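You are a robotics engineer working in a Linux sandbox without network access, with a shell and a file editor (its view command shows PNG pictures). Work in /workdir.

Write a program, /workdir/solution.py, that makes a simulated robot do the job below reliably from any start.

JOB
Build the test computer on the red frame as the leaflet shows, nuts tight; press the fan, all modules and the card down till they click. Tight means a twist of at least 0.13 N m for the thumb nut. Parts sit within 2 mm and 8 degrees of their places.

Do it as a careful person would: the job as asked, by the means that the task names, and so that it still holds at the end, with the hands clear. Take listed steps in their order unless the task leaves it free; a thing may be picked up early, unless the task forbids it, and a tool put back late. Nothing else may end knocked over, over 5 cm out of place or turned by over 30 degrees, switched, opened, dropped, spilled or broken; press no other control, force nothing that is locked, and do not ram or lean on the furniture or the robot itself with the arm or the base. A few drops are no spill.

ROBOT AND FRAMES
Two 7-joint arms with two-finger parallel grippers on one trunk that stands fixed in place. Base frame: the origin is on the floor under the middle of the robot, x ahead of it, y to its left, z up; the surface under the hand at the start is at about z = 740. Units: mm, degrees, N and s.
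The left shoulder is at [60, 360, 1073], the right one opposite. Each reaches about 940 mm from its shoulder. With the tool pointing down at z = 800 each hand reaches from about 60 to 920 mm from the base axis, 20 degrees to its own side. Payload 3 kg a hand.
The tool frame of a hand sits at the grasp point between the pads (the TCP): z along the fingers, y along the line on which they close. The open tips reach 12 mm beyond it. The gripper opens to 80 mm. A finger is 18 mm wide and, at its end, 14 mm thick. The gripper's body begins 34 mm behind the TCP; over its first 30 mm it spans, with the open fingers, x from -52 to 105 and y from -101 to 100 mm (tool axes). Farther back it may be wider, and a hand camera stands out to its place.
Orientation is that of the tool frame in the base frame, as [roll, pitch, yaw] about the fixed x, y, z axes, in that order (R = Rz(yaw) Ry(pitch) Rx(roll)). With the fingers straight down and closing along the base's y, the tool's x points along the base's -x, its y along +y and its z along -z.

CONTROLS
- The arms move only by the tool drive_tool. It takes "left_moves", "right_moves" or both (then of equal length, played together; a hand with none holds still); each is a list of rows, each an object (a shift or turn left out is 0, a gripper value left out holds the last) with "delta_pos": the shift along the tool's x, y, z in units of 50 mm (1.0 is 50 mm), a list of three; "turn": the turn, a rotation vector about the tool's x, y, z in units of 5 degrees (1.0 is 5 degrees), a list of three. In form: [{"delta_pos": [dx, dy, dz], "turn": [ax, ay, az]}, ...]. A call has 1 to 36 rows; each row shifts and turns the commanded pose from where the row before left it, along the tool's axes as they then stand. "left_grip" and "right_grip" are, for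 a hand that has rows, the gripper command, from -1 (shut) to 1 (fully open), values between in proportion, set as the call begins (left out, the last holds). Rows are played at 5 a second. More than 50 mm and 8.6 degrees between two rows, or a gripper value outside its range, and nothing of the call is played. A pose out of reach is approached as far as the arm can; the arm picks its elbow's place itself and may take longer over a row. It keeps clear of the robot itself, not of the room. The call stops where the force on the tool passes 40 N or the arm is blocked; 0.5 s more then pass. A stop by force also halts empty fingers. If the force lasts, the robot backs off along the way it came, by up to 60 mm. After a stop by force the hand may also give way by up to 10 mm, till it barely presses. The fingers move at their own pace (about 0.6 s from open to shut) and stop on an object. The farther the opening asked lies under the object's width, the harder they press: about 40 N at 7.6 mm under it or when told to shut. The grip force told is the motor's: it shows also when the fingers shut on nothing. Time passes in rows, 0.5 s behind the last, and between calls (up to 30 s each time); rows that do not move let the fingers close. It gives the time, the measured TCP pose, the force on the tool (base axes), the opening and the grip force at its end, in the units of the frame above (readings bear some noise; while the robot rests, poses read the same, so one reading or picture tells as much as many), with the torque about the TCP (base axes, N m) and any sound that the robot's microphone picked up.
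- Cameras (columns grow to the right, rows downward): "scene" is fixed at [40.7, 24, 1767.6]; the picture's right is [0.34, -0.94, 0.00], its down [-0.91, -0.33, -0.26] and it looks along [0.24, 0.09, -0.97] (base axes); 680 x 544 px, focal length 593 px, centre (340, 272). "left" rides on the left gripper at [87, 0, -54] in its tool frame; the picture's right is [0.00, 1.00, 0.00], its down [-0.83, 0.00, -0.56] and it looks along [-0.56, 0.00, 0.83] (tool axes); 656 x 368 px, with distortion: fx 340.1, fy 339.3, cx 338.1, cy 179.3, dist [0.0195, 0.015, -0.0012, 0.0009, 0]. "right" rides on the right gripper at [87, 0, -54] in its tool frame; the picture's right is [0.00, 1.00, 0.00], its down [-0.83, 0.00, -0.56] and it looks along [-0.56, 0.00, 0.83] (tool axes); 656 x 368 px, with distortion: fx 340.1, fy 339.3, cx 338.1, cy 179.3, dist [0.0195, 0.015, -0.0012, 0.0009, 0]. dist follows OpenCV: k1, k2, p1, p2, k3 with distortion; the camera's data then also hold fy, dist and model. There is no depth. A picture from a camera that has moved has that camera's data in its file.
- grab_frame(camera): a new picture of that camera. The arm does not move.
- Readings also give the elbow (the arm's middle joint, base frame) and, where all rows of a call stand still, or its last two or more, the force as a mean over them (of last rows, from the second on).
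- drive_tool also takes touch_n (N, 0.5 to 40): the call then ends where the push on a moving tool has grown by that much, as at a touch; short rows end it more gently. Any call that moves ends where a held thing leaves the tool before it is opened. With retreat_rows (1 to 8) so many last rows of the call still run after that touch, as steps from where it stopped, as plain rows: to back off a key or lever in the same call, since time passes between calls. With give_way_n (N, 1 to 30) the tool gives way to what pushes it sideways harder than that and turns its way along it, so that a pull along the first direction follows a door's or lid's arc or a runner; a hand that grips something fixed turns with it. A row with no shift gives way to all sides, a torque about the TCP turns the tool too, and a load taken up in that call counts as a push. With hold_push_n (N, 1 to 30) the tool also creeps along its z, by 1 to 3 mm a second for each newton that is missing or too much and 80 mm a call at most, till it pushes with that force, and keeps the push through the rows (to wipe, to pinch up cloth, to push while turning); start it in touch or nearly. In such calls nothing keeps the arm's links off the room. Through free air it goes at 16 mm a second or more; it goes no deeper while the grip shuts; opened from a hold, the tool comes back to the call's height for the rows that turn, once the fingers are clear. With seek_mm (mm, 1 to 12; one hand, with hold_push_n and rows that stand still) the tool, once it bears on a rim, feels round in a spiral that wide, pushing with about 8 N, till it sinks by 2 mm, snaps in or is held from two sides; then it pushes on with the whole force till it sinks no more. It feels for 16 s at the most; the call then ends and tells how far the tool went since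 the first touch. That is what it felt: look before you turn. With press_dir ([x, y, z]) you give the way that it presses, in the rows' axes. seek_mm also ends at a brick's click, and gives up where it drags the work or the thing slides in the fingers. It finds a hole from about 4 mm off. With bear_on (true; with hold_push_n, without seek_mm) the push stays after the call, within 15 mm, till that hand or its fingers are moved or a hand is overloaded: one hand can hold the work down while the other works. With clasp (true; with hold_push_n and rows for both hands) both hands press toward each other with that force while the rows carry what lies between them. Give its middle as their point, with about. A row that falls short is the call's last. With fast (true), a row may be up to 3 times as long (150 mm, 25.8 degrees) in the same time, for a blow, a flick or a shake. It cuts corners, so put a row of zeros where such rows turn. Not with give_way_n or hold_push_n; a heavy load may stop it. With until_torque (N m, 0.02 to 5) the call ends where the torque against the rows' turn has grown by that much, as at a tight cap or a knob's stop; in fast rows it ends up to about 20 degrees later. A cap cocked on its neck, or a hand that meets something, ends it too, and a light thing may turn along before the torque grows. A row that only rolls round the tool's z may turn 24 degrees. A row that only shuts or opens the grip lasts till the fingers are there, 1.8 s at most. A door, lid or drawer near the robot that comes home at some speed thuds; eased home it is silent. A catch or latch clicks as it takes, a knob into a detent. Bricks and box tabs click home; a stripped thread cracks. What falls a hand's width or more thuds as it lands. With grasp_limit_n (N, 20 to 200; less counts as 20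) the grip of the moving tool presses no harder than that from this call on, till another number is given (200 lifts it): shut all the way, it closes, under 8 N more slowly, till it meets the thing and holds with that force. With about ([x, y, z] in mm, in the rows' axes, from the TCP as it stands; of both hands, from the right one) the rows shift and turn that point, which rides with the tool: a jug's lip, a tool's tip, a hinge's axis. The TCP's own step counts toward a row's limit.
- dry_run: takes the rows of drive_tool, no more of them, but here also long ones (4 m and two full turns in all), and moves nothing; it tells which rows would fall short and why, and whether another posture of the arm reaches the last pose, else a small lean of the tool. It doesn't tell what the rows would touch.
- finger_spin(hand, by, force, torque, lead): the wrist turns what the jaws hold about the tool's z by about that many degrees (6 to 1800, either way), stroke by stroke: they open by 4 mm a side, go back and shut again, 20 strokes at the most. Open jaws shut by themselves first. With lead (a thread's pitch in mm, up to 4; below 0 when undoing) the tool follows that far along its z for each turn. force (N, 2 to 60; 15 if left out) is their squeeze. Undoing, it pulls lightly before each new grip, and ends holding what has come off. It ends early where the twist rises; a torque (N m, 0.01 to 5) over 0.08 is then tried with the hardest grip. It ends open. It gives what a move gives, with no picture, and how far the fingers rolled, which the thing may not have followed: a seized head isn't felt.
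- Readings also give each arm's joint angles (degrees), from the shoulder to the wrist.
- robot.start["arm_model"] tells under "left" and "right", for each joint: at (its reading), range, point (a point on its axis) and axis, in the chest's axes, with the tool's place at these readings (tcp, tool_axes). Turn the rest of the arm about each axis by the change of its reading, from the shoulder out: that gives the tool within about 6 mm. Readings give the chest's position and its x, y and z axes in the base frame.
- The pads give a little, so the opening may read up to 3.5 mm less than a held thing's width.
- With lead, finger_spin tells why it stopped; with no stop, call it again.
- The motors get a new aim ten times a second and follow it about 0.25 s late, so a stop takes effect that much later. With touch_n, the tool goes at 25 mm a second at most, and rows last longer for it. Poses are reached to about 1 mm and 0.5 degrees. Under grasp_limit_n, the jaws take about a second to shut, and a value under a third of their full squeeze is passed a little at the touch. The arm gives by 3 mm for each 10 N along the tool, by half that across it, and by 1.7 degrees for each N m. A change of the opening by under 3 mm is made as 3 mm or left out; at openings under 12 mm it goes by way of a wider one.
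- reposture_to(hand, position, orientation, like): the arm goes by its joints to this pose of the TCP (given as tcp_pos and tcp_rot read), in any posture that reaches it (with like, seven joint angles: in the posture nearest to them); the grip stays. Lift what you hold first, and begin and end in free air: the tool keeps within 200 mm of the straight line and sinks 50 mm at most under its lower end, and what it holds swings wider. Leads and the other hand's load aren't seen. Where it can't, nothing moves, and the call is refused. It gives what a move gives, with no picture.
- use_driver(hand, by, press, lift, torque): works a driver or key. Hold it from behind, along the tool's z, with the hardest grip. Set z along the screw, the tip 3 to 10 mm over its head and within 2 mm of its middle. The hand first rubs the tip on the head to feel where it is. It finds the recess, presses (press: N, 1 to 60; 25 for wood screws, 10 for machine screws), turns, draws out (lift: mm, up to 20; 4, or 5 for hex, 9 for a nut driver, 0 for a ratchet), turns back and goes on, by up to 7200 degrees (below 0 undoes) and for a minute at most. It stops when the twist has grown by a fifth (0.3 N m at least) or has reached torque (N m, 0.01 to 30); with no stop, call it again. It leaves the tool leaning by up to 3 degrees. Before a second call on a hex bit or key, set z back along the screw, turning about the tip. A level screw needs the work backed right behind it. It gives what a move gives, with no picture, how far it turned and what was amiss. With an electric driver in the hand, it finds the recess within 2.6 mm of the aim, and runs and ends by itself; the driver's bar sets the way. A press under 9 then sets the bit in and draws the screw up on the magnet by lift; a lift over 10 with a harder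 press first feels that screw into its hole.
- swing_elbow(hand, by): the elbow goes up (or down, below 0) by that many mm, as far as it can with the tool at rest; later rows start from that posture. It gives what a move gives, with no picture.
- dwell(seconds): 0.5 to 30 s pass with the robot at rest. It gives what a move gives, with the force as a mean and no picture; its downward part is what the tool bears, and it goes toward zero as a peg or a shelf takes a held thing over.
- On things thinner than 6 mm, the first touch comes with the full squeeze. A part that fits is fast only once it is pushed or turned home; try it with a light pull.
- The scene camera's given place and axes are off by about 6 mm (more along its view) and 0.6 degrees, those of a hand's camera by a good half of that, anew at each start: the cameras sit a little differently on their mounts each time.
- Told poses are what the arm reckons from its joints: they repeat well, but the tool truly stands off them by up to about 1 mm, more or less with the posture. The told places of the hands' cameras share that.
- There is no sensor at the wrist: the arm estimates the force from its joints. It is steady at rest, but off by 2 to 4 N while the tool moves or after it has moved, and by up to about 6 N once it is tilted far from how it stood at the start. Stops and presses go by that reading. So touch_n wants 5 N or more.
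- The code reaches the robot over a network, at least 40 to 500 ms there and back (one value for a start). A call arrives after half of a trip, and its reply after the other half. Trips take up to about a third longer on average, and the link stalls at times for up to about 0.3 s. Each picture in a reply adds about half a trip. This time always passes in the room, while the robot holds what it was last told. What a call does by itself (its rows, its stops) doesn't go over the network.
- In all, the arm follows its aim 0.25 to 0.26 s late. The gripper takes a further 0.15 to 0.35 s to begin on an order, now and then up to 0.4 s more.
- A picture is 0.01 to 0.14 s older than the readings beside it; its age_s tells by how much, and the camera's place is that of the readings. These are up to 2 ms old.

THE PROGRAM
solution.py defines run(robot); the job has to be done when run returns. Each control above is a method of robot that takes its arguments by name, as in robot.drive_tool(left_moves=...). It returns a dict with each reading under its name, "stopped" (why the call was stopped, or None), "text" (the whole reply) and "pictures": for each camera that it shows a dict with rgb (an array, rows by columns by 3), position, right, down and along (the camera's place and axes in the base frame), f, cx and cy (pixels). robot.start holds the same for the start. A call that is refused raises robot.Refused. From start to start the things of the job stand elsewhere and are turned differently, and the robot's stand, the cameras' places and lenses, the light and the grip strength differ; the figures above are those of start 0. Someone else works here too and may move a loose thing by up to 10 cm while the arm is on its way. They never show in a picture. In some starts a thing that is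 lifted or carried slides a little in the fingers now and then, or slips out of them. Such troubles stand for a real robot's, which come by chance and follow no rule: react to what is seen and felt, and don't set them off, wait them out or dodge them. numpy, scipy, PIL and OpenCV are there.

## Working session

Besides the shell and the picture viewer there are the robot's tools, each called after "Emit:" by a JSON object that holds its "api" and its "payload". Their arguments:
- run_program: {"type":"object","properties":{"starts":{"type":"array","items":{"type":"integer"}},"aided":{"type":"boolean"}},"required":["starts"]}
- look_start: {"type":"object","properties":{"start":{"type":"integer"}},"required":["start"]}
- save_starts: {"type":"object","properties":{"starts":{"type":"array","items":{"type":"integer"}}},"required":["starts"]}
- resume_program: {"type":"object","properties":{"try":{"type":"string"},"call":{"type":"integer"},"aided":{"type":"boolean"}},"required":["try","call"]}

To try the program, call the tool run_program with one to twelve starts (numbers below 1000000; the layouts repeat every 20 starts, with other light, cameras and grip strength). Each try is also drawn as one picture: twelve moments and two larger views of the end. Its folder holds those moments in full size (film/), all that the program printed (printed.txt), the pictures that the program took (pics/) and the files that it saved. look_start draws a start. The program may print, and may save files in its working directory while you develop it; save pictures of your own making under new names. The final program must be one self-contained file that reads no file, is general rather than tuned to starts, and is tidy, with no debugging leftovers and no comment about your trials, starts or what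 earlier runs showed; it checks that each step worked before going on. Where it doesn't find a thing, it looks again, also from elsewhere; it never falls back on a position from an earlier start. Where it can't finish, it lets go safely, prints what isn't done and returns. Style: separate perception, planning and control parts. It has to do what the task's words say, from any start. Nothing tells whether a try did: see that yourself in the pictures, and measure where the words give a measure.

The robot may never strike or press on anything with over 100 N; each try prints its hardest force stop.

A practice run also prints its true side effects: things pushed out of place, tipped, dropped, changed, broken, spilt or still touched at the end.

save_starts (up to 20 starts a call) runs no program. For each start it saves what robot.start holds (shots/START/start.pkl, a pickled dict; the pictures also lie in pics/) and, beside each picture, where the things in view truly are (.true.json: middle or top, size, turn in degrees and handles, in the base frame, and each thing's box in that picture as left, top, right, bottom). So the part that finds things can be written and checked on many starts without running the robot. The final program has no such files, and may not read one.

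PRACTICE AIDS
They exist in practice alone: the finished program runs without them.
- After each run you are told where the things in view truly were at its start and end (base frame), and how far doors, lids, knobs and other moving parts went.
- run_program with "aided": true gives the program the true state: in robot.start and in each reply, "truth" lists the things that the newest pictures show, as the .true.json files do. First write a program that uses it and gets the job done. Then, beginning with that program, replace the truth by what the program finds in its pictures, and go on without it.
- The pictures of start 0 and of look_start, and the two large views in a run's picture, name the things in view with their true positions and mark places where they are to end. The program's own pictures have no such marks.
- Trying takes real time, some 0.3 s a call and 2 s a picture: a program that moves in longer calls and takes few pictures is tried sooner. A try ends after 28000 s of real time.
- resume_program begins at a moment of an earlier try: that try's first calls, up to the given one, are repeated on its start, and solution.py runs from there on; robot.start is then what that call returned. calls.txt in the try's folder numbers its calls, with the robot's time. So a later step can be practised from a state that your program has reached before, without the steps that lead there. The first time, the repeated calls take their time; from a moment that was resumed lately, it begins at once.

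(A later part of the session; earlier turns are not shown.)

```bash
cd /workdir; cat src/80_job.py; cat src/70_handling.py
```

```text
# ----------------------------------------------------------------------------
# The job
# ----------------------------------------------------------------------------

class Builder:
    def __init__(self, robot):
        readings = dict(robot.start)
        self.arms = [Arm(robot, side, readings) for side in ("right", "left")]
        self.scene = Scene()
        navigator = Navigator(self.scene, self.arms)
        self.pilot, self.planner = Pilot(navigator), Planner(navigator)
        self.surveyor, self.handler = Surveyor(self.pilot), Handler(self.pilot, self.planner)
        self.fitter = Fitter(self.handler, self.surveyor)

    def build(self):
        steps = list(STEPS)
        try:
            self.surveyor.survey()
            while steps:
                self.do(steps[0])
                steps.pop(0)
        except Trouble as trouble:
            print(f"Stopped: {trouble}. Not put in: {', '.join(step.kind.name for step in steps)}.")
        self.finish()

    def do(self, step):
        """Goes on with a step, whatever happens on the way, till its part is in or the tries are used up."""
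        self.planner.failed, cause = [], None
        for attempt in range(14):
            try:
                self.recover(cause)
                cause = None
                if self.advance(step, attempt):
                    return
            except Trouble as trouble:
                cause = trouble
        raise cause or Trouble(f"the {step.kind.name} could not be brought to its seat")

    def advance(self, step, attempt):
        """Takes the next actions toward a step, and tells whether they finished it."""
        if self.fitter.placed is None:
            arm = next((arm for arm in self.arms if arm.held), None) or self.fetch(step, attempt)
            if arm is None:
                return False
            if not self.fitter.put(arm, step):
                if not self.handler.examine(arm):
                    self.handler.put_back(arm)
                    self.surveyor.find_computer()
                return False
        self.fitter.secure(step)
        return True

    def fetch(self, step, attempt):
        """Takes a part for a step, and returns the arm that holds it ready, or None if it had to be set down first.

        A part that the other hand could only take far off its middle is stood in its holder, to be taken anew.
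        """
        part, plan = self.choose(step, attempt)
        if step.kind is BOARDS and plan.rest is None:
            self.fitter.preview(plan.arm, plan.grip, step)
        if not self.handler.take(part, plan):
            return None
        if plan.rest is not None:
            self.handler.set_down(plan.arm, plan.rest)
            return None
        if plan.meeting is not None:
            self.handler.hand_over(plan.arm, plan.meeting, plan.second)
            if plan.second.grip.pinch.cost <= 3:
                return plan.second.arm
            self.handler.put_back(plan.second.arm)
            return None
        return plan.arm

    def choose(self, step, attempt):
        """The part to use for a step, and the plan for it."""
        part, plan = self.best_option(step)
        if plan is None or part.score < SURE:
            self.surveyor.search(step.kind, 30 * (attempt % 4))
            part, plan = self.best_option(step)
        if plan is None:
            raise Trouble(f"no {step.kind.name} is in sight and within reach")
        return part, plan

    def best_option(self, step):
        seat, best = self.scene.seat(step)[:3, 3], (np.inf, None, None)
        parts = [part for part in self.scene.loose if part.kind is step.kind]
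        for part in sorted(parts, key=lambda part: (-self.scene.in_the_way(part), part.tilt > 20,
                                                    np.linalg.norm(part.middle - seat))):
            plan = self.planner.plan(part, step)
            cost = plan.cost + 20 * (part.score < SURE) - 50 * self.scene.in_the_way(part)
            best = min(best, (cost, part, plan), key=lambda entry: entry[0])
            if best[0] < 4:
                break
        return best[1:]

    def recover(self, trouble):
        """Looks again at what a trouble has put in doubt."""
        for arm in self.arms:
            if trouble and arm.held:
                self.handler.watch(arm)
        if isinstance(trouble, Astray):
            self.surveyor.find_computer()
        if isinstance(trouble, Lost):
            self.surveyor.retrace(trouble)

    def finish(self):
        """Puts back what is still held, and takes the hands away."""
        for arm in self.arms:
            try:
                if self.fitter.placed is not None and arm is self.fitter.arm:
                    self.fitter.release(arm)
                elif arm.held:
                    self.handler.put_back(arm)
                self.pilot.park(arm)
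            except Trouble as trouble:
                print(f"The {arm.side} hand is not clear: {trouble}.")


def run(robot):
    Builder(robot).build()
# ----------------------------------------------------------------------------
# Control, third part: taking a part, setting it down and handing it over
# ----------------------------------------------------------------------------

class Handler:
    def __init__(self, pilot, planner):
        self.pilot, self.planner, self.scene = pilot, planner, planner.scene

    def take(self, part, plan):
        """Picks a part up, unless a near look shows that the plan no longer suits it; tells whether it did."""
        arm, grip, expected = plan.arm, plan.grip, part.pose
        cost = self.planner.taking(arm, part, grip)[0]
        try:
            self.pilot.go(arm, backed(part.pose @ grip.pose, HOVER), plan.opening)
            self.confirm(part, arm.look(), True)
            if (np.linalg.norm(difference(part.pose, expected)) > 10
                    or self.planner.taking(arm, part, grip)[0] > cost + 2):
                return False
            self.approach(arm, part, backed(part.pose @ grip.pose, 14))
            self.confirm(part, arm.look(), False)
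            self.close_on(arm, part, grip)
        except Trouble as trouble:
            self.planner.failed.append((arm, expected @ grip.pose))
            if isinstance(trouble, Lost):
                self.scene.loose.remove(part)
                self.scene.missed.append(trouble.part)
            raise
        caught = part in self.scene.caught_in(self.scene.landmark) and self.scene.landmark is not self.scene.frame
        self.scene.loose.remove(part)
        if caught:
            self.draw_out(arm, self.scene.landmark)
        arm.move(raised(arm.pose, 22), stride=5, touch_n=25)
        return True

    def draw_out(self, arm, board):
        pass

    def confirm(self, part, shot, anew):
        before = Part(part.kind, part.pose)
        if not relocate(part, shot, self.scene, anew):
            raise Lost("is not where it was seen", before)
        part.score = max(part.score, SURE + 0.01)

    @staticmethod
    def approach(arm, part, tool):
        """Comes nearer to a part, feeling for anything in the way."""
        try:
            arm.move(tool, touch_n=10)
        except Trouble as trouble:
            if arm.short:
                raise
            arm.move(backed(arm.pose, 25))
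            raise Lost("could not be come near", part) from trouble

    def close_on(self, arm, part, grip):
        """Comes the last bit, feeling for anything in the way, and shuts the fingers on a part."""
        goal, opening = part.pose @ grip.pose, arm.gap
        if np.linalg.norm(difference(backed(goal, 14), arm.pose)) > 1.5:
            self.approach(arm, part, backed(goal, 12))
        if arm.glide(goal, stride=3, touch_n=8):
            arm.settle(goal, 0.5)
            if grip.pinch.low and grip.lift:
                arm.glide(raised(goal, -grip.lift), stride=1, touch_n=6)
        elif np.linalg.norm(difference(goal, arm.pose)[:3]) < 2.5:
            arm.glide(backed(arm.pose, 0.7))
        else:
            arm.move(backed(arm.pose, 25))
            raise Lost("has something in its way", part)
        part.shots = []
        arm.set_gap(0)
        if not grip.pinch.feels_right(arm.gap):
            arm.set_gap(opening)
            arm.move(backed(arm.pose, 25))
            raise Lost("was missed by the fingers", part)
        arm.held, arm.pinch = Part(part.kind, pinched(inverse(arm.pose) @ part.pose, grip.pinch)), grip.pinch
        arm.home, arm.idle = part.pose, arm.reading("force")
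        arm.firm, arm.examined, arm.clicked = True, False, False

    @staticmethod
    def watch(arm):
        """A shot that shows the held part, whose pose in the hand is corrected by it."""
        shot, before = arm.look(), arm.held.cloud
        view = shot.seen_from(shot.tool)
        seen = refit_held(arm.held, view)
        if arm.gap < SHUT and not (seen and arm.pinch.feels_right(0)):
            arm.lose()
        arm.firm &= seen or arm.pinch.feels_right(arm.gap)
        if edge_on(arm.held) and arm.held.kind is not CELLS:
            arm.firm &= np.abs(arm.held.cloud - before).max() < 2 and (arm.examined or ends_show(arm.held, view))
        shot.riders.append(Body(arm.held.shape, shot.tool @ arm.held.pose))
        return shot

    def examine(self, arm):
        """The other hand's camera looks at a part that is held edge on; tells whether that has cleared up a doubt."""
        if not edge_on(arm.held):
            return False
        other = next(other for other in self.planner.arms if other is not arm)
        before, firm = arm.held.cloud, arm.firm
        self.pilot.go(arm, placed(DOWN, (430, -50 * arm.inward, CARRYING_HEIGHT + 100)))
        self.pilot.travel(other, aimed(other, apply(arm.pose, arm.held.middle), 260, -34, 90 * other.inward))
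        shot = other.look()
        shot.riders += hand_bodies(arm.pose, arm.gap)
        view = shot.seen_from(arm.pose)
        seek_held(arm.held, view, 0)
        seen = seen_in(view, arm.held, []) > SEEN - 0.05
        self.watch(arm)
        arm.firm, arm.examined = seen, np.abs(arm.held.cloud - before).max() < 2
        return seen and not (firm and arm.examined)

    def set_down(self, arm, rest):
        """Lets the held part go where it touches the mat in this pose."""
        self.pilot.go(arm, raised(rest @ arm.grip.pose, 25))
        self.watch(arm)
        if arm.glide(raised(rest @ arm.grip.pose, 8), stride=4, touch_n=8):
            arm.touch_down(10, 6)
        arm.relieve()
        part = Part(arm.held.kind, arm.pose @ arm.held.pose)
        arm.let_go(arm.grip.openings[1])
        part.pose = settled(part, self.scene)
        self.scene.loose.append(part)
        arm.move(raised(arm.pose, 25), stride=10)

    def put_back(self, arm):
        """Sets the held part down where it came from, or else wherever it can be as it is held."""
        rest = self.planner.way_back(arm)
        if rest is None:
            raise Trouble(f"there is no place to set the {arm.held.kind.name} down")
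        self.planner.failed.append((arm, arm.home @ arm.grip.pose))
        self.set_down(arm, rest)

    def hand_over(self, giver, meeting, second):
        """The other hand takes the held part in the air."""
        taker, grip = second.arm, second.grip
        self.pilot.go(giver, meeting @ giver.grip.pose)
        self.watch(giver)
        part, shots = Part(giver.held.kind, giver.pose @ giver.held.pose), []
        self.pilot.travel(taker, backed(part.pose @ grip.pose, 2 * HOVER), second.opening)
        for back, leeway in ((HOVER, 4), (14, 1.5)):
            taker.move(backed(part.pose @ grip.pose, back), touch_n=12)
            shots.append(taker.look())
            if fit(part, shots, np.full(6, leeway), hand_bodies(giver.pose, giver.gap), (12, 5, 3, 2)) < SEEN - 0.1:
                taker.move(backed(taker.pose, 2 * HOVER - back))
                raise Trouble(f"the {part.kind.name} is not seen in the other hand")
        self.close_on(taker, part, grip)
        taker.home = self.scene.free_stand(part.kind)
        giver.let_go(giver.grip.openings[1])
        giver.move(backed(giver.pose, 20), stride=8)
        giver.move(backed(giver.pose, 2 * HOVER - 20))
        self.pilot.park(giver)
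```

```bash
cd /workdir; cat src/75_fitting.py; cat src/60_arm.py
```

```text
# ----------------------------------------------------------------------------
# Control, fourth part: putting a held part in its seat and making it fast
# ----------------------------------------------------------------------------

HUNT = [(0, 0), (0, 0.9), (0, -0.9), (1.3, 0), (-1.3, 0)]  # where to aim beside a seat, try by try
PITCH = 0.7  # of the studs' thread
TWIST = 0.22  # N m, well over what counts as tight
STROKE = 288
IN_GRIP = {CARDS: (20, 27, 34)}  # the card tips in its slot once it is let go, so it is pressed harder while held


class Fitter:
    def __init__(self, handler, surveyor):
        self.handler, self.surveyor = handler, surveyor
        self.pilot, self.planner, self.scene = handler.pilot, handler.planner, handler.scene
        self.arm = self.placed = None  # a part that is in its seat but not yet checked, and who put it there
        self.fast = False

    def preview(self, arm, grip, step):
        """Looks at the frame with the empty hand, from where that will hold the board, which hides the frame."""
        shots = []
        for height in (130, 60):
            self.pilot.go(arm, raised(self.scene.seat(step) @ grip.pose, height), WIDEST)
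            shots.append(arm.look())
            if not refit_base(self.scene.frame, shots, self.scene):
                raise Astray("the frame is not where it was")

    def put(self, arm, step):
        """Brings the held part into its seat, and tells whether that could be done as it is held."""
        cost, alike = self.planner.seating(arm, arm.grip, step, arm.pose, slack=12)
        if cost == np.inf or not self.enter(arm, step, alike):
            return False
        if step.fastening == "click":
            self.push_home(arm, step.kind, self.scene.seat(step), self.plumb(arm, step, alike),
                           IN_GRIP.get(step.kind, (20,)))
        elif not step.fastening and self.left_to_go(arm, step) > 1.5:
            arm.bear(25, self.plumb(arm, step, alike))
        height = {"screw": self.left_to_go(arm, step), "click": 0 if arm.clicked else 2.8, None: 0}[step.fastening]
        self.arm, self.fast = arm, arm.clicked or not step.fastening
        self.placed = Part(step.kind, raised(self.scene.seat(step) @ alike, height))
        self.scene.built.append(self.placed)
        for part in self.scene.caught_in(Part(BOARDS, arm.home)) if step.kind is BOARDS else ():
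            part.pose, part.shots = self.placed.pose @ inverse(arm.home) @ part.pose, []
        return True

    def goal(self, arm, step, alike, height=0.0):
        return raised(self.scene.seat(step) @ alike @ arm.grip.pose, height)

    def plumb(self, arm, step, alike):
        """A pose somewhat deeper than the seat: straight under the hand, or for a thin part upright in its slot."""
        goal = self.goal(arm, step, alike, -6 if step.kind.thin else -2)
        return goal if step.kind.thin else placed(goal, (*arm.pose[:2, 3], goal[2, 3]))

    @staticmethod
    def push_home(arm, kind, seat, plumb, forces):
        """Presses with one force after the other, rocking a thin part, till it clicks; leaves it upright."""
        for force in forces:
            arm.rock(force, plumb, [seat[:3, 1], seat[:3, 0]][:1 if arm.held else 2] if kind.thin else [])
        if arm.clicked and kind.thin:
            for _ in range(3):
                arm.lean(plumb, np.clip(0.3 * (min(forces) - arm.reading("force")[2]), -2, 2))
        arm.relieve(plumb)

    def left_to_go(self, arm, step):
        """How high the held part stands over its seat."""
        middle = step.kind.shape.bounds.mean(0)
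        return float(apply(arm.pose @ arm.held.pose, middle)[2] - apply(self.scene.seat(step), middle)[2])

    def sight(self, arm, step, shots):
        """Looks at the held part and at what it is to go on."""
        shots = [*shots, self.handler.watch(arm)]
        base = self.scene.base(step)
        if step.kind is not BOARDS and not refit_base(self.scene.landmark if step.base else base, shots, self.scene):
            raise Astray("the computer is not where it was")
        if step.base is SINKS:
            fit(base, shots, np.array([0.5, 0.5, 0.1, 0.1, 0.1, 1.0]), self.scene.bodies, (4, 2))
        return shots

    def entered(self, arm, step, goal):
        """Whether the part is in the mouth of its seat; the card's slot is so snug that the card stops right there."""
        depth = -1.0 if step.kind is CARDS else 1.5 if step.fastening == "click" else 2.4
        deep = self.left_to_go(arm, step) < max(step.mouth - depth, 1.7)
        return arm.clicked or deep and np.linalg.norm(difference(goal, arm.pose)[3:]) < 3

    def enter(self, arm, step, alike):
        """Brings the part into the mouth of its seat, feeling round for it where it meets a rim."""
        self.pilot.go(arm, self.goal(arm, step, alike, step.mouth + 45))
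        shots = self.sight(arm, step, [])
        for x, y in HUNT:
            if not arm.firm or self.planner.strain(arm, self.goal(arm, step, alike)) == np.inf:
                break
            arm.move(self.goal(arm, step, alike, step.mouth + 5), stride=20, touch_n=20)
            self.sight(arm, step, shots)
            if not arm.firm:
                break
            goal, shots = self.goal(arm, step, alike, step.mouth + 3), []
            arm.settle(shift(*x * unit(np.cross(goal[:3, 1], -UP)) + y * goal[:3, 1]) @ goal)
            arm.touch_down(self.left_to_go(arm, step) + 5, 14)
            if not self.entered(arm, step, goal) and self.left_to_go(arm, step) < step.mouth - 0.3:
                ways = [goal[:3, 1]] if step.kind.thin else []
                arm.rock(20 if ways else 24, placed(goal, (*goal[:2, 3], arm.pose[2, 3] - 3)), ways)
            if not self.entered(arm, step, goal) and not step.kind.thin:
                arm.relieve()
                arm.drive([{}] * 3, hold_push_n=12, seek_mm=3, press_dir=(-UP @ arm.pose[:3, :3]).tolist())
            if self.entered(arm, step, goal):
                return True
            arm.relieve()
            arm.move(placed(goal, (*arm.pose[:2, 3], goal[2, 3] + 4)), stride=5)
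        arm.move(raised(arm.pose, 30))
        return False

    def secure(self, step):
        """Makes the placed part fast, lets it go and checks it: by the click, by the twist, or else by eye."""
        arm, part = self.arm, self.placed
        if not self.fast:
            self.fast = self.screw(arm, step) if step.fastening == "screw" else self.press(arm, part)
        self.release(arm)
        if not self.fast:
            raise Trouble(f"the {step.kind.name} does not get fast")
        part.pose = placed(part.pose, (*part.pose[:2, 3], self.scene.seat(step)[2, 3])) if step.fastening else part.pose
        if not step.fastening:
            self.inspect(arm, part)
        self.placed = None

    def release(self, arm):
        """Takes the load off the placed part, lets it go, and draws the hand up."""
        if arm.pose[2, 3] < self.placed.cloud[:, 2].max() + 25:
            arm.relieve()
        if arm.held:
            roomy = hand_room(arm.pose, arm.grip.release, self.scene.obstacles(self.placed)) > 0.3
            arm.let_go(arm.grip.release if roomy else arm.pinch.width + 2.2)
        if arm.pose[2, 3] < self.placed.cloud[:, 2].max() + 25:
            arm.move(raised(arm.pose, 15), stride=5, touch_n=25)
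            arm.move(raised(arm.pose, 35))

    def inspect(self, arm, part, tips=()):
        """Looks whether the placed part is in its seat, also from farther off and from the side; returns it as seen."""
        seen, shots = seated(part, arm.look(), self.scene, tips), []
        for view in ((130 + part.shape.radius, 34, 0), (130 + part.shape.radius, 10, 70 * arm.inward)):
            if seen is None:
                shots += self.surveyor.views(arm, (part.middle, *view))
                seen = seated(part, shots[-1], self.scene, tips) if shots else None
        if seen is None:
            take_back(part, shots, self.scene)
            self.placed = None
            raise Lost("does not sit in its seat", part)
        return seen

    def regrip(self, arm, part):
        """Takes hold of the placed part again, over its middle."""
        plan = self.planner.regrip(arm, part)
        if plan.grip is None:
            raise Trouble(f"the {part.kind.name} cannot be held in its seat")
        self.pilot.go(arm, backed(part.pose @ plan.grip.pose, HOVER), plan.opening)
        self.inspect(arm, part)
        self.pilot.go(arm, backed(part.pose @ plan.grip.pose, HOVER), plan.opening)
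        self.handler.close_on(arm, part, plan.grip)

    def press(self, arm, part):
        """Presses a part with the shut fingertips till it clicks: in the middle, and a thin one also near its ends."""
        self.release(arm)
        self.pilot.go(arm, raised(self.planner.pressing(arm, part), 35), 0)
        seen = self.inspect(arm, part, (8, -8) if part.kind is CARDS else ())
        middle, along = self.planner.pressing(arm, part), part.pose[:3, 0]
        tipped_by = seen.pose[:3, 2] @ along * part.shape.bounds[1, 2] * (seen.tilt > 4)
        for spot in (0, 0.65, -0.65, 0) if part.kind.thin else (0, 0):
            goal = shift(*spot * part.shape.bounds[1, 0] * along) @ middle
            over, tipped_by = shift(*tipped_by * along) @ goal, 0
            self.pilot.go(arm, raised(over, 13), 0)
            arm.settle(raised(over, 11), 0.5)
            arm.touch_down(19, 10)
            self.push_home(arm, part.kind, part.pose, raised(goal, -10), (26,) if spot else (28, 35))
            if not arm.clicked and not part.kind.thin:
                arm.drive(arm.rows_to(raised(arm.pose, -17), 2.0) + [{}])
                arm.relieve(goal)
            if arm.clicked:
                return True
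            arm.move(raised(arm.pose, 14), stride=5)
        return False

    def screw(self, arm, step):
        """Runs the nut down its stud in long strokes of the wrist, then tightens it; tells whether it is tight."""
        if not arm.held:
            self.regrip(arm, self.placed)
        nut, width = apply(arm.pose @ arm.held.pose, (0, 0, 0)), arm.pinch.width
        strokes = 7 if self.left_to_go(arm, step) > 3 else 0

        def upright():
            return frame_from(arm.pose[:3, 1], -UP, (*nut[:2], self.placed.pose[2, 3] + 10.5))

        def roll(angle):
            count = int(abs(angle) / 24.01) + 1
            return [{"turn": [0, 0, angle / count / 5]}] * count

        arm.relieve()
        arm.let_go(width + 5.5)
        for _ in range(strokes):
            if not arm.drive([{}] + arm.rows_to(upright()) + roll(arm.roll_to_middle - STROKE / 2), gap=width + 5.5):
                return False
            arm.settle(upright(), 0.6)
            if not arm.drive([{}, {}] + roll(STROKE), gap=width - 3, until_torque=0.35):
                break
            self.placed.pose = raised(self.placed.pose, -PITCH * STROKE / 360)
        arm.drive([{}] + arm.rows_to(upright()) + roll(arm.roll_to_middle), gap=width + 5.5)
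        for _ in range(3):
            reply = arm.call("finger_spin", hand=arm.side, by=1080, lead=PITCH, torque=TWIST)
            if "torque asked" in str(reply["stopped"]) + reply["text"]:
                return True
        return False
# ----------------------------------------------------------------------------
# Control, first part: one arm with its gripper and camera, and its travels
# ----------------------------------------------------------------------------

PARKING = {"left": placed(DOWN, (330, 620, 1030)), "right": placed(DOWN, (330, -620, 1030))}
DRIFT = 0.2  # how far the tool slides away from the shoulder for each mm by which it is pressed down


class Trouble(Exception):
    """Something did not go as planned."""


class Refusal(Trouble):
    """The robot has refused a call."""


class Astray(Trouble):
    """The frame is not where it was."""


class Lost(Trouble):
    """A part is not where it was thought to be; it should be sought round there, and round any further points."""

    def __init__(self, message, part, *points):
        super().__init__(f"the {part.kind.name} {message}")
        self.part, self.points = part, [part.middle, *points]


class Arm:
    def __init__(self, robot, side, readings):
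        self.robot, self.side, self.readings = robot, side, readings
        chest = frame_from(*readings["chest axes"][1:], readings["chest position"])
        self.kinematics = Kinematics(readings["arm_model"][side], chest)
        self.inward = 1 if side == "right" else -1  # the sense of a yaw toward the other arm
        self.lens = Lens()
        self.mount = inverse(self.pose) @ Shot(readings["pictures"][side], self.lens).told
        self.held = self.pinch = None  # the part in the fingers, posed in the tool's axes, and how it is held
        self.home = None  # where the held part can be put back
        self.parked = self.short = False  # whether it is out of the way, and whether its last rows were out of reach
        self.barred = []  # poses that it has failed to reach
        self.firm = self.examined = False  # whether the held part's pose is known, and borne out from the side
        self.clicked = False
        self.idle = np.zeros(3)  # the force that was read just before the held part touched down

    def reading(self, name):
        return np.array(self.readings[f"{self.side}_{name}"], float)

    @property
    def pose(self):
        pose = shift(*self.reading("tcp_pos"))
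        pose[:3, :3] = Rotation.from_euler("xyz", self.reading("tcp_rot"), degrees=True).as_matrix()
        return pose

    @property
    def angles(self):
        return self.reading("joint angles")

    @property
    def roll_to_middle(self):
        """The roll of the tool that brings the last joint to the middle of its range."""
        return self.kinematics.sense * ((self.kinematics.low + self.kinematics.high) / 2 - self.angles)[6]

    @property
    def gap(self):
        return float(self.reading("finger_gap"))

    @property
    def load(self):
        return (self.reading("force") - self.idle)[2]

    @property
    def grip(self):
        return Grip(self.pinch, inverse(self.held.pose), 0)

    def call(self, control, **arguments):
        try:
            reply = getattr(self.robot, control)(**arguments)
        except self.robot.Refused as refusal:
            raise Refusal(f"{control} was refused: {refusal}") from refusal
        self.readings.update(reply)
        self.clicked |= any(line.startswith("heard") and ("snap" in line or "click" in line)
                            for line in reply["text"].splitlines())
        if self.held and "left the tool" in str(reply["stopped"]):
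            self.lose()
        return reply

    def lose(self):
        part, self.held, self.pinch = Part(self.held.kind, self.pose @ self.held.pose), None, None
        raise Lost("is no longer in the hand", part, self.home[:3, 3])

    def drive(self, rows, gap=None, **options):
        """Plays rows, and tells whether nothing stopped them."""
        if gap is not None:
            options[f"{self.side}_grip"] = float(np.clip(gap / 40 - 1, -1, 1))
        for i in range(0, len(rows), 36):
            reply = self.call("drive_tool", **{f"{self.side}_moves": rows[i:i + 36]}, **options)
            self.short = "out of reach" in reply["text"]
            if reply["stopped"] or self.short:
                return False
        return True

    def rows_to(self, goal, stride=40.0):
        """Rows along a straight line from where the tool stands."""
        step = difference(goal, self.pose)
        count = int(max(np.linalg.norm(step[:3]) / stride, np.linalg.norm(step[3:]) / 7)) + 1
        poses = poses_between(self.pose, goal, count)
        moves = [inverse(a) @ b for a, b in zip(poses, poses[1:])]
        return [{"delta_pos": (move[:3, 3] / 50).tolist(), "turn": (rotation_vector(move) / 5).tolist()}
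                for move in moves]

    def glide(self, goal, stride=40.0, **options):
        """Goes straight toward a pose, and tells whether nothing stopped the tool."""
        return self.drive(self.rows_to(goal, stride) + [{}], **options)

    def move(self, goal, stride=40.0, **options):
        """Goes straight to a pose through what should be free air."""
        if np.linalg.norm(difference(goal, self.pose)) < 2 and options.get("gap") is None:
            return
        for _ in range(2):
            if not self.glide(goal, stride, **options):
                break
            if np.linalg.norm(difference(goal, self.pose)) < 6:
                return
        self.barred += [goal] * self.short
        raise Trouble(f"the {self.side} hand was stopped on its way")

    def settle(self, goal, within=0.35):
        """Corrects the pose in small steps, as the joints stick a little."""
        lever = np.radians(self.held.shape.radius if self.held else 10)
        for _ in range(8):
            error = difference(goal, self.pose)
            across = np.hypot(np.linalg.norm(error[:2]), lever * error[5])
            if across < within and abs(error[2]) < 1.0 and np.linalg.norm(error[3:]) < 0.6:
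                return
            large = np.linalg.norm(error[:3]) > 1.5 or np.linalg.norm(error[3:]) > 1.0
            self.glide(nudged(self.pose, error * (1.0 if large else 0.6)))
            within += 0.04

    def touch_down(self, depth, force):
        """Goes straight down till the tool meets this force, by depth at the most."""
        self.idle = self.reading("force")
        self.drive(self.rows_to(raised(self.pose, -depth), 2.0), touch_n=force)

    def lean(self, plumb, down):
        """One small step under load, which also takes back the drift and the tilt that the load brings.

        The tool gives way to what guides a held part, unless that is a thin one, which would topple.
        """
        error, force = 0.7 * difference(plumb, self.pose), (self.reading("force") - self.idle)[:2]
        give = 0.12 * (force - np.clip(force, -2, 2)) if self.held and not self.held.kind.thin else 0
        drift = DRIFT * down * unit((self.pose[:3, 3] - self.kinematics.shoulder)[:2]) * (self.load > 4)
        aside = np.clip(error[:2] + give, -1, 1) - drift
        return self.drive(self.rows_to(nudged(self.pose, np.r_[aside, -down, error[3:]])) + [{}, {}])

    def bear(self, force, limit):
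        """Presses down ever harder toward a pose, till this force is read, a click is heard, or the tool is there."""
        for _ in range(16):
            missing = force - self.reading("force")[2]
            if self.clicked or missing < 1 or self.pose[2, 3] < limit[2, 3]:
                return
            if not self.lean(limit, np.clip(0.3 * missing, 0.8, 2.5)):
                return

    def rock(self, force, limit, ways):
        """Bears on a part while swaying to either side and back, which frees it where it jams, till it clicks."""
        self.bear(force, limit)
        for way, steps in itertools.product(ways, (3, -6, 3)):
            if self.clicked or self.pose[2, 3] < limit[2, 3]:
                return
            row = {"delta_pos": (np.sign(steps) * 0.8 / 50 * way @ self.pose[:3, :3]).tolist()}
            self.drive([row, {}, {}] * abs(steps))
            self.bear(force, placed(limit, (*self.pose[:2, 3], limit[2, 3])))

    def relieve(self, plumb=None):
        """Comes up in small steps till the tool barely presses."""
        plumb = self.pose if plumb is None else plumb
        for _ in range(8):
            if self.load < 4.5 or not self.lean(plumb, -min(0.3 * self.load, 2.5)):
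                return

    def swing(self, goal):
        """Goes by the joints to a pose in free air, ending in its best posture; tells whether there was a way."""
        try:
            reply = self.call("reposture_to", hand=self.side, position=goal[:3, 3].tolist(),
                              orientation=Rotation.from_matrix(goal[:3, :3]).as_euler("xyz", degrees=True).tolist(),
                              like=self.kinematics.posture(goal)[0].tolist())
        except Refusal:
            return False
        if reply["stopped"]:
            raise Trouble(f"the {self.side} arm was stopped in its swing")
        return True

    def set_gap(self, gap):
        self.drive([{}], gap=gap)

    def let_go(self, gap):
        self.set_gap(gap)
        self.held = self.pinch = None

    def look(self):
        """A shot whose camera is tied to the TCP's reading, so that both share the arm's error."""
        shot = Shot(self.call("grab_frame", camera=self.side)["pictures"][self.side], self.lens)
        shot.tool = placed(shot.told @ inverse(self.mount), self.pose[:3, 3])
        shot.told = shot.tool @ self.mount
        shot.riders = [Body(fingers(round(self.gap)), shot.tool)]
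        return shot


class Pilot:
    """Takes one hand at a time from place to place, with the other out of its way."""

    def __init__(self, navigator):
        self.navigator = navigator

    def go(self, arm, goal, gap=None):
        for other in self.navigator.arms:
            if other is not arm:
                self.park(other)
        self.travel(arm, goal, gap)

    def park(self, arm):
        if not arm.parked:
            self.travel(arm, PARKING[arm.side])
            arm.parked = True

    def travel(self, arm, goal, gap=None):
        arm.parked = False
        if not self.navigator.straight(arm, goal):
            arm.move(self.navigator.perch(arm, arm.pose))
            perch = self.navigator.perch(arm, goal)
            if not self.swing(arm, perch):
                arm.move(self.navigator.porch(arm, arm.pose))
                if not self.swing(arm, self.navigator.porch(arm, perch)):
                    arm.barred.append(goal)
                    raise Trouble(f"the {arm.side} arm found no way")
                arm.move(perch)
        arm.move(goal, gap=gap)

    def swing(self, arm, goal):
        return any(all(arm.swing(station) for station in route) for route in self.navigator.routes(arm, goal))
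```

```bash
cd /workdir; cat src/35_finding.py; cat src/65_survey.py; cat dev/x_out.py
```

```text
# ----------------------------------------------------------------------------
# Perception, second part: finding the frame and the parts
# ----------------------------------------------------------------------------

SEEN = 0.3  # the agreement from which a thing counts as seen
SURE = 0.5  # and that from which no better match is sought


def oblongs(shot, colour, height):
    """The oblongs round a colour's patches, taken to lie at a height: middle, sides, and the yaw of the first side."""
    mask = cv2.morphologyEx((likeness(tint(shot.raw), colour) > 0.5).astype(np.uint8), cv2.MORPH_CLOSE,
                            np.ones((9, 9) if colour == "blue" else (1, 1), np.uint8))
    for outline in cv2.findContours(mask, cv2.RETR_EXTERNAL, cv2.CHAIN_APPROX_NONE)[0]:
        rays = shot.rays(outline[:, 0])
        yield cv2.minAreaRect((shot.eye + rays * (height - shot.eye[2]) / rays[:, 2:])[:, :2].astype(np.float32))


def find_frame(shot):
    """The frame, if the shot shows it as a red oblong."""
    guesses = []
    for middle, sides, angle in oblongs(shot, "red", FRAME_TOP):
        if 210 < max(sides) < 360 and 160 < min(sides) < 280:
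            for yaw, off in itertools.product(angle + 90 * (sides[1] > sides[0]) + np.array([0, 180]),
                                              {0, round((max(sides) - 250) / 2), round((250 - max(sides)) / 2)}):
                frame = Body(FRAME, shift(*middle, FRAME_TOP) @ turn("z", yaw) @ shift(off - 28))
                guesses.append((fit(frame, [shot], np.array([8, 8, 3, 0, 0, 3]), reaches=(14, 4, 2)), frame))
    score, frame = max(guesses, key=lambda guess: guess[0], default=(0, None))
    return frame if score > 0.45 else None


def find_board(shot, before):
    """The board on the frame, which hides most of that, if the shot shows it as a blue square or near where it was."""
    poses, height, yaw = [before.pose], before.pose[2, 3], bearing(before.pose[:3, 0])
    poses += [placed(turn("z", wrapped(angle - yaw, 90)) @ before.pose, (*middle, height))
              for middle, sides, angle in oblongs(shot, "blue", height) if 120 < min(sides) and max(sides) < 230]
    boards = [Body(BOARD, pose) for pose in poses]
    scores = [fit(board, [shot], np.array([10, 10, 0.3, 0, 0, 3]), reaches=(16, 6, 3, 2)) for board in boards]
    return boards[int(np.argmax(scores))] if max(scores) > SEEN else None


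def balance_colours(lens, shots, mat):
    """Sets a camera's colour balance so that the mat is grey."""
    points = apply(mat.pose, [(x, y, -10) for x in range(-300, 360, 6) for y in range(-180, -100, 6)])
    colours = [shot.colours(shot.project(points)[None, shot.shows(points)])[0]
               for shot in shots if shot.shows(points).any()]
    lens.balance = lens.balance * 0.45 / np.median(np.concatenate(colours), 0)


class Scene:
    """Where everything is believed to be."""

    def __init__(self):
        self.frame = self.mat = self.holders = self.leaflet = None
        self.loose, self.built = [], []
        self.missed = []  # parts that were not there at a closer look
        self.stray = None  # the part that went missing last, as it was last known

    def lay_out(self, frame):
        self.frame = frame
        self.mat, self.holders = Body(MAT, frame.pose), Body(HOLDERS, frame.pose)
        self.leaflet = Body(LEAFLET, frame.pose @ LEAFLET_POSE)

    @property
    def bodies(self):
        return [self.frame, self.holders, *self.built, *self.loose]

    def obstacles(self, *left_out):
        return [body for body in (self.mat, self.leaflet, *self.bodies) if body not in (None, *left_out)]

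    def move_computer(self, motion, moved):
        """Lets the frame and all that is built on it follow the one body that was seen to have moved."""
        for body in (self.frame, *self.built):
            if body is not moved:
                body.pose = motion @ body.pose

    def heights(self, points, bodies):
        """How high the bodies reach over and under the points, and their material there."""
        eye = np.r_[points[:, :2].mean(0), 1e6]
        rays = np.c_[points[:, :2], np.full(len(points), FRAME_TOP)] - eye
        depth, what = first_hit(bodies, eye, rays)
        return eye[2] + depth * rays[:, 2], what[:, 3]

    def drop(self, part):
        """How far a part would sink till it rests on the table, the mat or the computer."""
        cloud = part.middle + (part.cloud - part.middle) * (0.5, 0.5, 1)
        return float((cloud[:, 2] - self.heights(cloud, [self.mat, self.frame, *self.built])[0]).min())

    def nearness(self, points):
        """From 1 where the stray part was last known to be to nearly 0 far from there."""
        return 1 / (1 + (np.linalg.norm((points - self.stray.middle)[..., :2], axis=-1) / 90) ** 3)

    def missing(self, kind, held=()):
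        return KIT[kind] - sum(part.kind is kind for part in (*self.loose, *self.built, *held))

    def in_the_way(self, part):
        """Whether a loose part lies on the computer."""
        return int(part.cloud[:, 2].min() > FRAME_TOP - 2 and self.frame.distance(part.cloud).min() < 45
                   and self.stand_of(part) is None)

    def caught_in(self, board):
        """The loose parts that stick in the edge of the board, and so go where that goes."""
        return [part for part in self.loose if board.distance(part.cloud).min() < -0.5
                and np.abs(apply(inverse(board.pose), part.middle)[:2]).max() > BOARD.bounds[1, 0]]

    def stand_of(self, part):
        """The pose among the holders in which a part stands, if it does."""
        return next((stand for stand in part.kind.stands
                     if np.linalg.norm(difference(part.pose, self.holders.pose @ stand)) < 9), None)

    def free_stand(self, kind):
        stands = [Part(kind, self.holders.pose @ stand) for stand in kind.stands]
        return min(stands, key=lambda stand: sum(overlap(stand, part) for part in self.loose)).pose

    @property
    def landmark(self):
        """What shows best where the computer is."""
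        return next((part for part in self.built if part.kind is BOARDS), self.frame)

    def base(self, step):
        return next((part for part in self.built if part.kind is step.base), self.frame)

    def seat(self, step):
        return self.base(step).pose @ step.seat


class TopView:
    """Shots laid together as if seen from straight above, a millimetre to the cell."""

    def __init__(self, shots, scene):
        x, y = np.meshgrid(np.arange(-520, 460.0), np.arange(-244, 220.0))
        self.points = apply(scene.mat.pose, np.stack([x, y, np.full_like(x, -2)], -1))
        coarse = self.points[2::4, 2::4].reshape(-1, 3)
        worth = np.array([shot.worth(coarse) for shot in shots])
        best = np.where(worth.max(0) > 0, worth.argmax(0), -1).reshape(-1, x.shape[1] // 4).repeat(4, 0).repeat(4, 1)
        self.colours = np.full(self.points.shape, 0.45, np.float32)
        for number, shot in enumerate(shots):
            self.colours[best == number] = shot.colours(shot.project(self.points))[best == number]
        self.scene, self.tints = scene, tint(self.colours)

    def cue(self, name):
        """From 0 to 1 for each cell, with what the known things account for left out."""
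        darkest = self.colours.min(-1)
        if name == "bright":
            cue, materials = np.clip((darkest - 0.3) / 0.6, 0, 1), ("white", "metal", "steel")
        elif name == "dark":
            cue, materials = np.clip((0.4 - self.tints[..., 2]) / 0.2, 0, 1), ("black", "dark", "grey")
        elif name == "hub":
            return self.cue("bright") * np.minimum(2 * cv2.blur(self.cue("dark"), (41, 41)), 1) ** 2
        elif name == "ribbed":
            cue, materials = np.clip(np.abs(darkest - cv2.blur(darkest, (5, 5))) / 0.1, 0, 1), MATERIAL_NAMES
        else:
            cue, materials = likeness(self.tints, name).astype(np.float32) ** 2, (name,)
        expected = self.scene.heights(self.points[2::4, 2::4].reshape(-1, 3), self.scene.obstacles(self.scene.mat))[1]
        known = np.isin(expected, [MATERIAL_NAMES.index(material) for material in (*materials, "hole")])
        known = cv2.dilate(known.reshape(-1, cue.shape[1] // 4).astype(np.uint8), np.ones((3, 3), np.uint8))
        return np.where(known.repeat(4, 0).repeat(4, 1), np.minimum(cue, np.median(cue)), cue)

    def spots(self, kind, count):
        """The places that stand out from all sides as this kind of part would, each with its strength."""
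        cue, step = self.cue(kind.cue), max(kind.spot // 8, 1)
        cue, spot = cv2.blur(cue, (step, step))[::step, ::step], kind.spot // step
        if step > 1:
            cue = np.minimum(2 * cv2.blur(cue, (3, 3)), 1)
        disc = cv2.getStructuringElement(cv2.MORPH_ELLIPSE, (2 * spot + 1,) * 2).astype(np.float32)
        inner = cv2.filter2D(cue, -1, disc / disc.sum())
        beside = np.sort([np.roll(inner, np.round(2.2 * spot * np.array([np.cos(phase), np.sin(phase)])).astype(int), (0, 1))
                          for phase in np.radians(np.arange(0, 360, 36))], 0)
        response = inner - beside[-4:].mean(0)
        peaks = (response >= cv2.dilate(response, disc.astype(np.uint8))) & (response > 0.04)
        order = np.argsort(-response[peaks])[:count]
        return zip(self.points[::step, ::step][peaks][order], response[peaks][order] / response.max())


def best_shots(shots, point, radius, count=2):
    """The shots that show most of what lies round a point."""
    ring = point + radius * np.array([(0, 0, 0), (1, 0, 0), (-1, 0, 0), (0, 1, 0), (0, -1, 0)])
    worth = np.array([shot.worth(ring) @ shot.shows(ring) * shot.shows(ring).sum() for shot in shots])
    return [shots[i] for i in np.argsort(-worth)[:count] if worth[i] > 0]


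def guesses_at(kind, point, eye, scene):
    """A part at rest in each of its stances and yaws, with its middle on the ray from the eye to a point."""
    guesses, slant = [], (point - eye) / (point - eye)[2]
    for orientation in kind.orientations():
        part = Part(kind, placed(orientation, point - apply(orientation, kind.shape.bounds.mean(0))))
        part.pose = shift(*-scene.drop(part) * slant) @ part.pose
        guesses.append(part)
    return guesses


def best_guess(guesses, shots, others, reach, tries=3):
    """Fits the likeliest guesses, each known to within reach mm, and returns the best with its agreement."""
    shot = shots[0]
    pixels = int(np.clip(reach * shot.focal[0] / np.linalg.norm(guesses[0].middle - shot.eye), 9, 40))
    scores = [Trace(shot, guess, [*others, *shot.riders]).sweep(pixels) for guess in guesses]
    fitted = []
    for i in np.argsort(scores)[::-1][:tries]:
        part = Part(guesses[i].kind, guesses[i].pose)
        small = part.shape.radius < 20
        freedom = np.array([reach, reach, 2, 3, 3, 10] if small else [reach, reach, 5, 8, 8, 8])
        fit(part, shots[:1], freedom * (1, 1, 0.1, 0.1, 0.1, 1), others, (pixels, 6))
        fitted.append((fit(part, shots, freedom, others, (6, 4, 3, 2)), part))
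    return max(fitted, key=lambda entry: entry[0])


def level(part, scene):
    """Puts a round part that nearly rests flat exactly so, with its y axis level, and tells whether it rests flat."""
    if not part.kind.round:
        return False
    axis = part.upturned[:3, 2]
    tilt = angle_between(axis, UP)
    stance = min((0, 45, 90, 180), key=lambda angle: abs(angle - tilt))
    yaw = turn("z", bearing(axis if 12 < tilt < 168 else part.pose[:3, 1]) - 90 * (not 12 < tilt < 168))
    flat = Part(part.kind, placed(yaw @ turn("y", stance), part.pose[:3, 3]))
    if abs(tilt - stance) < 12 and abs(scene.drop(flat)) < 3.5:
        part.pose = raised(flat.pose, -scene.drop(flat))
        return True
    part.pose = placed(turn("z", bearing(axis)) @ turn("y", tilt), part.pose[:3, 3])
    return False


def settled(part, scene):
    """The pose into which a part falls that is let go nearly upright, upside down or on its side."""
    axis = part.upturned[:3, 2]
    if scene.stand_of(part) is not None:
        return part.pose
    if abs(axis[2]) > 0.7:
        pose = aligning(axis, UP * axis[2]) @ part.upturned
    else:
        pose = turn("z", bearing(axis)) @ turn("y", 90) if part.kind.round else part.pose
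    pose = placed(pose, part.pose[:3, 3])
    return raised(pose, -scene.drop(Part(part.kind, pose)))


def overlap(a, b):
    """Whether two bodies take up much the same room."""
    return min(a.distance(b.middle[None])[0], b.distance(a.middle[None])[0]) < 1


def evidence(part, shots, others):
    """How well the shots show a part, each by itself, as they may disagree by a millimetre or two."""
    return np.mean([fit(Part(part.kind, part.pose), [shot], np.array([2, 2, 0.5, 2, 2, 3]), others, (6, 3, 2))
                    for shot in shots])


def accounted_for(part, known):
    """Whether what looks like a part is one that is known already, or something on top of its like."""
    return any(overlap(part, other) or other.kind is part.kind and
               np.linalg.norm((part.middle - other.middle)[:2]) < min(part.shape.radius, 11) + 2 for other in known)


def find_parts(kind, count, shots, view, scene):
    """Up to count parts of a kind that the shots show and that the scene does not hold yet."""
    found, known = [], [*scene.loose, *scene.built]
    strayed = scene.stray is not None and scene.stray.kind is kind
    for stand in kind.stands:
        part = Part(kind, scene.holders.pose @ stand)
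        near = best_shots(shots, part.middle, kind.spot, 3)
        if near and not accounted_for(part, known):
            fit(part, near, np.array([2, 2, 1, 2, 2, 2]), scene.bodies, (5, 3, 2))
            part.score = min((1.15 if strayed else 1.7) * evidence(part, near, scene.bodies), 1)
            found.append(part)
    if strayed or sum(part.score > SEEN + 0.25 for part in found) < count:
        for point, strength in view.spots(kind, 2 * count + 3):
            near = best_shots(shots, point, 0.6 * kind.shape.radius)
            if near:
                part = best_guess(guesses_at(kind, point, near[0].eye, scene), near, scene.bodies, 6 + kind.spot / 4)[1]
                part.score = evidence(part, near, scene.bodies) * (0.7 + 0.3 * strength)
                found.append(part)
    if strayed and not kind.round:
        found += Dragnet(shots, scene).find()
    found = [part for part in found if part.score > (0.6 * SEEN if strayed and kind.thin else SEEN)]
    for part in found:
        part.score *= 0.7 ** sum(other.kind is kind and other.distance(part.cloud).mean() < 1.5 for other in scene.missed)
        part.score *= 0.8 + 0.2 * scene.nearness(part.middle) if strayed else 1
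    parts = []
    for part in sorted(found, key=lambda part: -part.score):
        if not accounted_for(part, known + parts):
            level(part, scene)
            if strayed and not kind.round:
                part.shots = best_shots(shots, part.middle, 0.6 * kind.shape.radius)
                part.pose = named_as_before(part, scene.stray.pose, part.shots)
            parts.append(part)
    return parts[:count]
# ----------------------------------------------------------------------------
# Control, second part: looking round
# ----------------------------------------------------------------------------

class Surveyor:
    def __init__(self, pilot):
        self.pilot, self.navigator = pilot, pilot.navigator
        self.scene, self.arms = self.navigator.scene, self.navigator.arms

    @property
    def held(self):
        return [arm.held for arm in self.arms if arm.held]

    def views(self, arm, *views):
        """Shots of targets, each given with a distance and perhaps a pitch and a yaw, as far as the arm can take them."""
        shots = []
        for view in views:
            tool = self.navigator.viewpoint(arm, *view)
            if tool is not None:
                self.pilot.go(arm, tool, None if arm.held or arm.gap > WIDEST - 1 else WIDEST)
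                shots.append(arm.look())
                if arm.held:
                    shots[-1].riders.append(Body(arm.held.shape, shots[-1].tool @ arm.held.pose))
        return shots

    def nearest_arm(self, point):
        return min(self.arms, key=lambda arm: np.linalg.norm(point - arm.kinematics.shoulder)
                   + 120 * arm.parked + 200 * bool(arm.held))

    def seek(self, finder, targets):
        """What a finder makes out from high up over one of the targets, and the shot of it."""
        for target in targets:
            for shot in self.views(self.nearest_arm(target), (target, 460)):
                found = finder(shot)
                if found is not None:
                    return found, shot
        raise Trouble("the red frame was not found")

    def mat_views(self, side, yaw=0):
        """Views that cover the left (-1) or the right (1) half of the mat and the table round it."""
        return [(apply(self.scene.mat.pose, (28 + side * x, y, -10)), 330, 34, yaw)
                for x, y in ((0, -30 - 80 * side), (270, -115), (270, 45))]

    def survey(self):
        """Finds the frame, calibrates both hand cameras on it, and finds the parts."""
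        targets = np.array([(x, y, 740.0) for x in (520, 400, 640) for y in (30, -150, 250)])
        frame, high = self.seek(find_frame, targets)
        self.scene.lay_out(frame)
        shots = []
        for arm in sorted(self.arms, key=lambda arm: arm.parked):
            own = [high] if high.lens is arm.lens else []
            own += self.views(arm, (apply(frame.pose, (28, 0, 0)), 240, 10, 80 * arm.inward), *self.mat_views(arm.inward))
            balance_colours(arm.lens, own, self.scene.mat)
            if min(calibrate(arm.lens, own, frame)) < SEEN:
                raise Trouble(f"the {arm.side} camera could not be calibrated")
            shots += own
        self.scene.lay_out(frame)
        self.take_stock(shots)

    def take_stock(self, shots, wanted=None):
        if shots:
            take_stock(shots, self.scene, self.held, wanted)

    def look_round(self, point, distance):
        """Shots of a point from two sides."""
        arm = self.nearest_arm(point)
        return self.views(arm, (point, distance), (point, distance, 20, 80 * arm.inward))

    def weakest(self, kind):
        """The loose part of a kind that is least sure to be there."""
        return min((part for part in self.scene.loose if part.kind is kind), key=lambda part: part.score, default=None)

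    def sure_of(self, kind):
        weakest = self.weakest(kind)
        return self.scene.missing(kind, self.held) <= 0 and (weakest is None or weakest.score > SURE)

    def retrace(self, lost):
        """Seeks a lost part where it may have come to rest, and looks from near by at what only seems to be it."""
        self.scene.stray, kind = lost.part, lost.part.kind
        for point in lost.points:
            shots, checked = self.look_round(np.r_[point[:2], FRAME_TOP], 270), []
            self.take_stock(shots, kind)
            while len(checked) < 3 and self.scene.missing(kind, self.held) <= 0:
                part = self.weakest(kind)
                if part is None or part.score > SURE + 0.08:
                    return
                if any(np.linalg.norm(part.middle - place) < 25 for place in checked):
                    part.score += 0.1
                    break
                checked.append(part.middle)
                shots += self.look_round(part.middle, 120 + kind.shape.radius)
                self.take_stock(shots, kind)
            if self.sure_of(kind):
                return
        if self.scene.missing(kind, self.held) > 0:
            self.search(kind, 0)

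    def search(self, kind, yaw):
        """Looks over the whole table till there is no doubt about the parts of a kind."""
        shots = []
        for arm in sorted(self.arms, key=lambda arm: arm.parked):
            shots += self.views(arm, *self.mat_views(arm.inward, arm.inward * yaw))
            self.take_stock(shots, kind)
            if self.sure_of(kind):
                return

    def find_computer(self):
        """Finds the frame again when it is not where it was."""
        before = self.scene.landmark
        finder = find_frame if before is self.scene.frame else lambda shot: find_board(shot, before)
        found, _ = self.seek(finder, [apply(before.pose, (x, y, 0)) for x, y in ((20, 0), (-60, -50), (100, -50))])
        self.scene.move_computer(found.pose @ inverse(before.pose), None)
def free(s,part):
    arm=s.arms[1];board=s.scene.landmark
    def tr(tag):
        arm.look();log(tag,arm.pose[:3,3],arm.reading('force'),[(t['centre'],t['yaw'],t['tilt']) for t in G['R']['truth'] if t['name'] in ('processor','blue main board')])
    for x in (-96,-108):
        top=board.pose@shift(x,-2,0.8+TIPS)@DOWN
        s.pilot.go(arm,raised(top,50),0);tr('over %d'%x);s.pilot.go(arm,raised(top,8),0);arm.settle(raised(top,6));arm.touch_down(12,8);tr('td')
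        for force in (15,25,36):
            arm.bear(force,raised(top,-9));tr('bear')
        for th in (7,11,15):
            if arm.pose[2,3]<top[2,3]-6: break
            arm.drive(arm.rows_to(raised(arm.pose,-th))+[{}]);tr('thrust');arm.bear(36,raised(top,-9));tr('bear')
        arm.relieve();arm.move(raised(arm.pose,45));tr('up')
    raise SystemExit
@around_(Builder,'do')
def _(f,s,step):
    c=s.scene.caught_in(s.scene.landmark) if s.scene.landmark is not s.scene.frame else []
    if step.kind is PROCESSORS and c: free(s,c[0])
    if (step.kind in (PROCESSORS,NUTS) or step is STEPS[14]) and not c: return
    return f(s,step)
```

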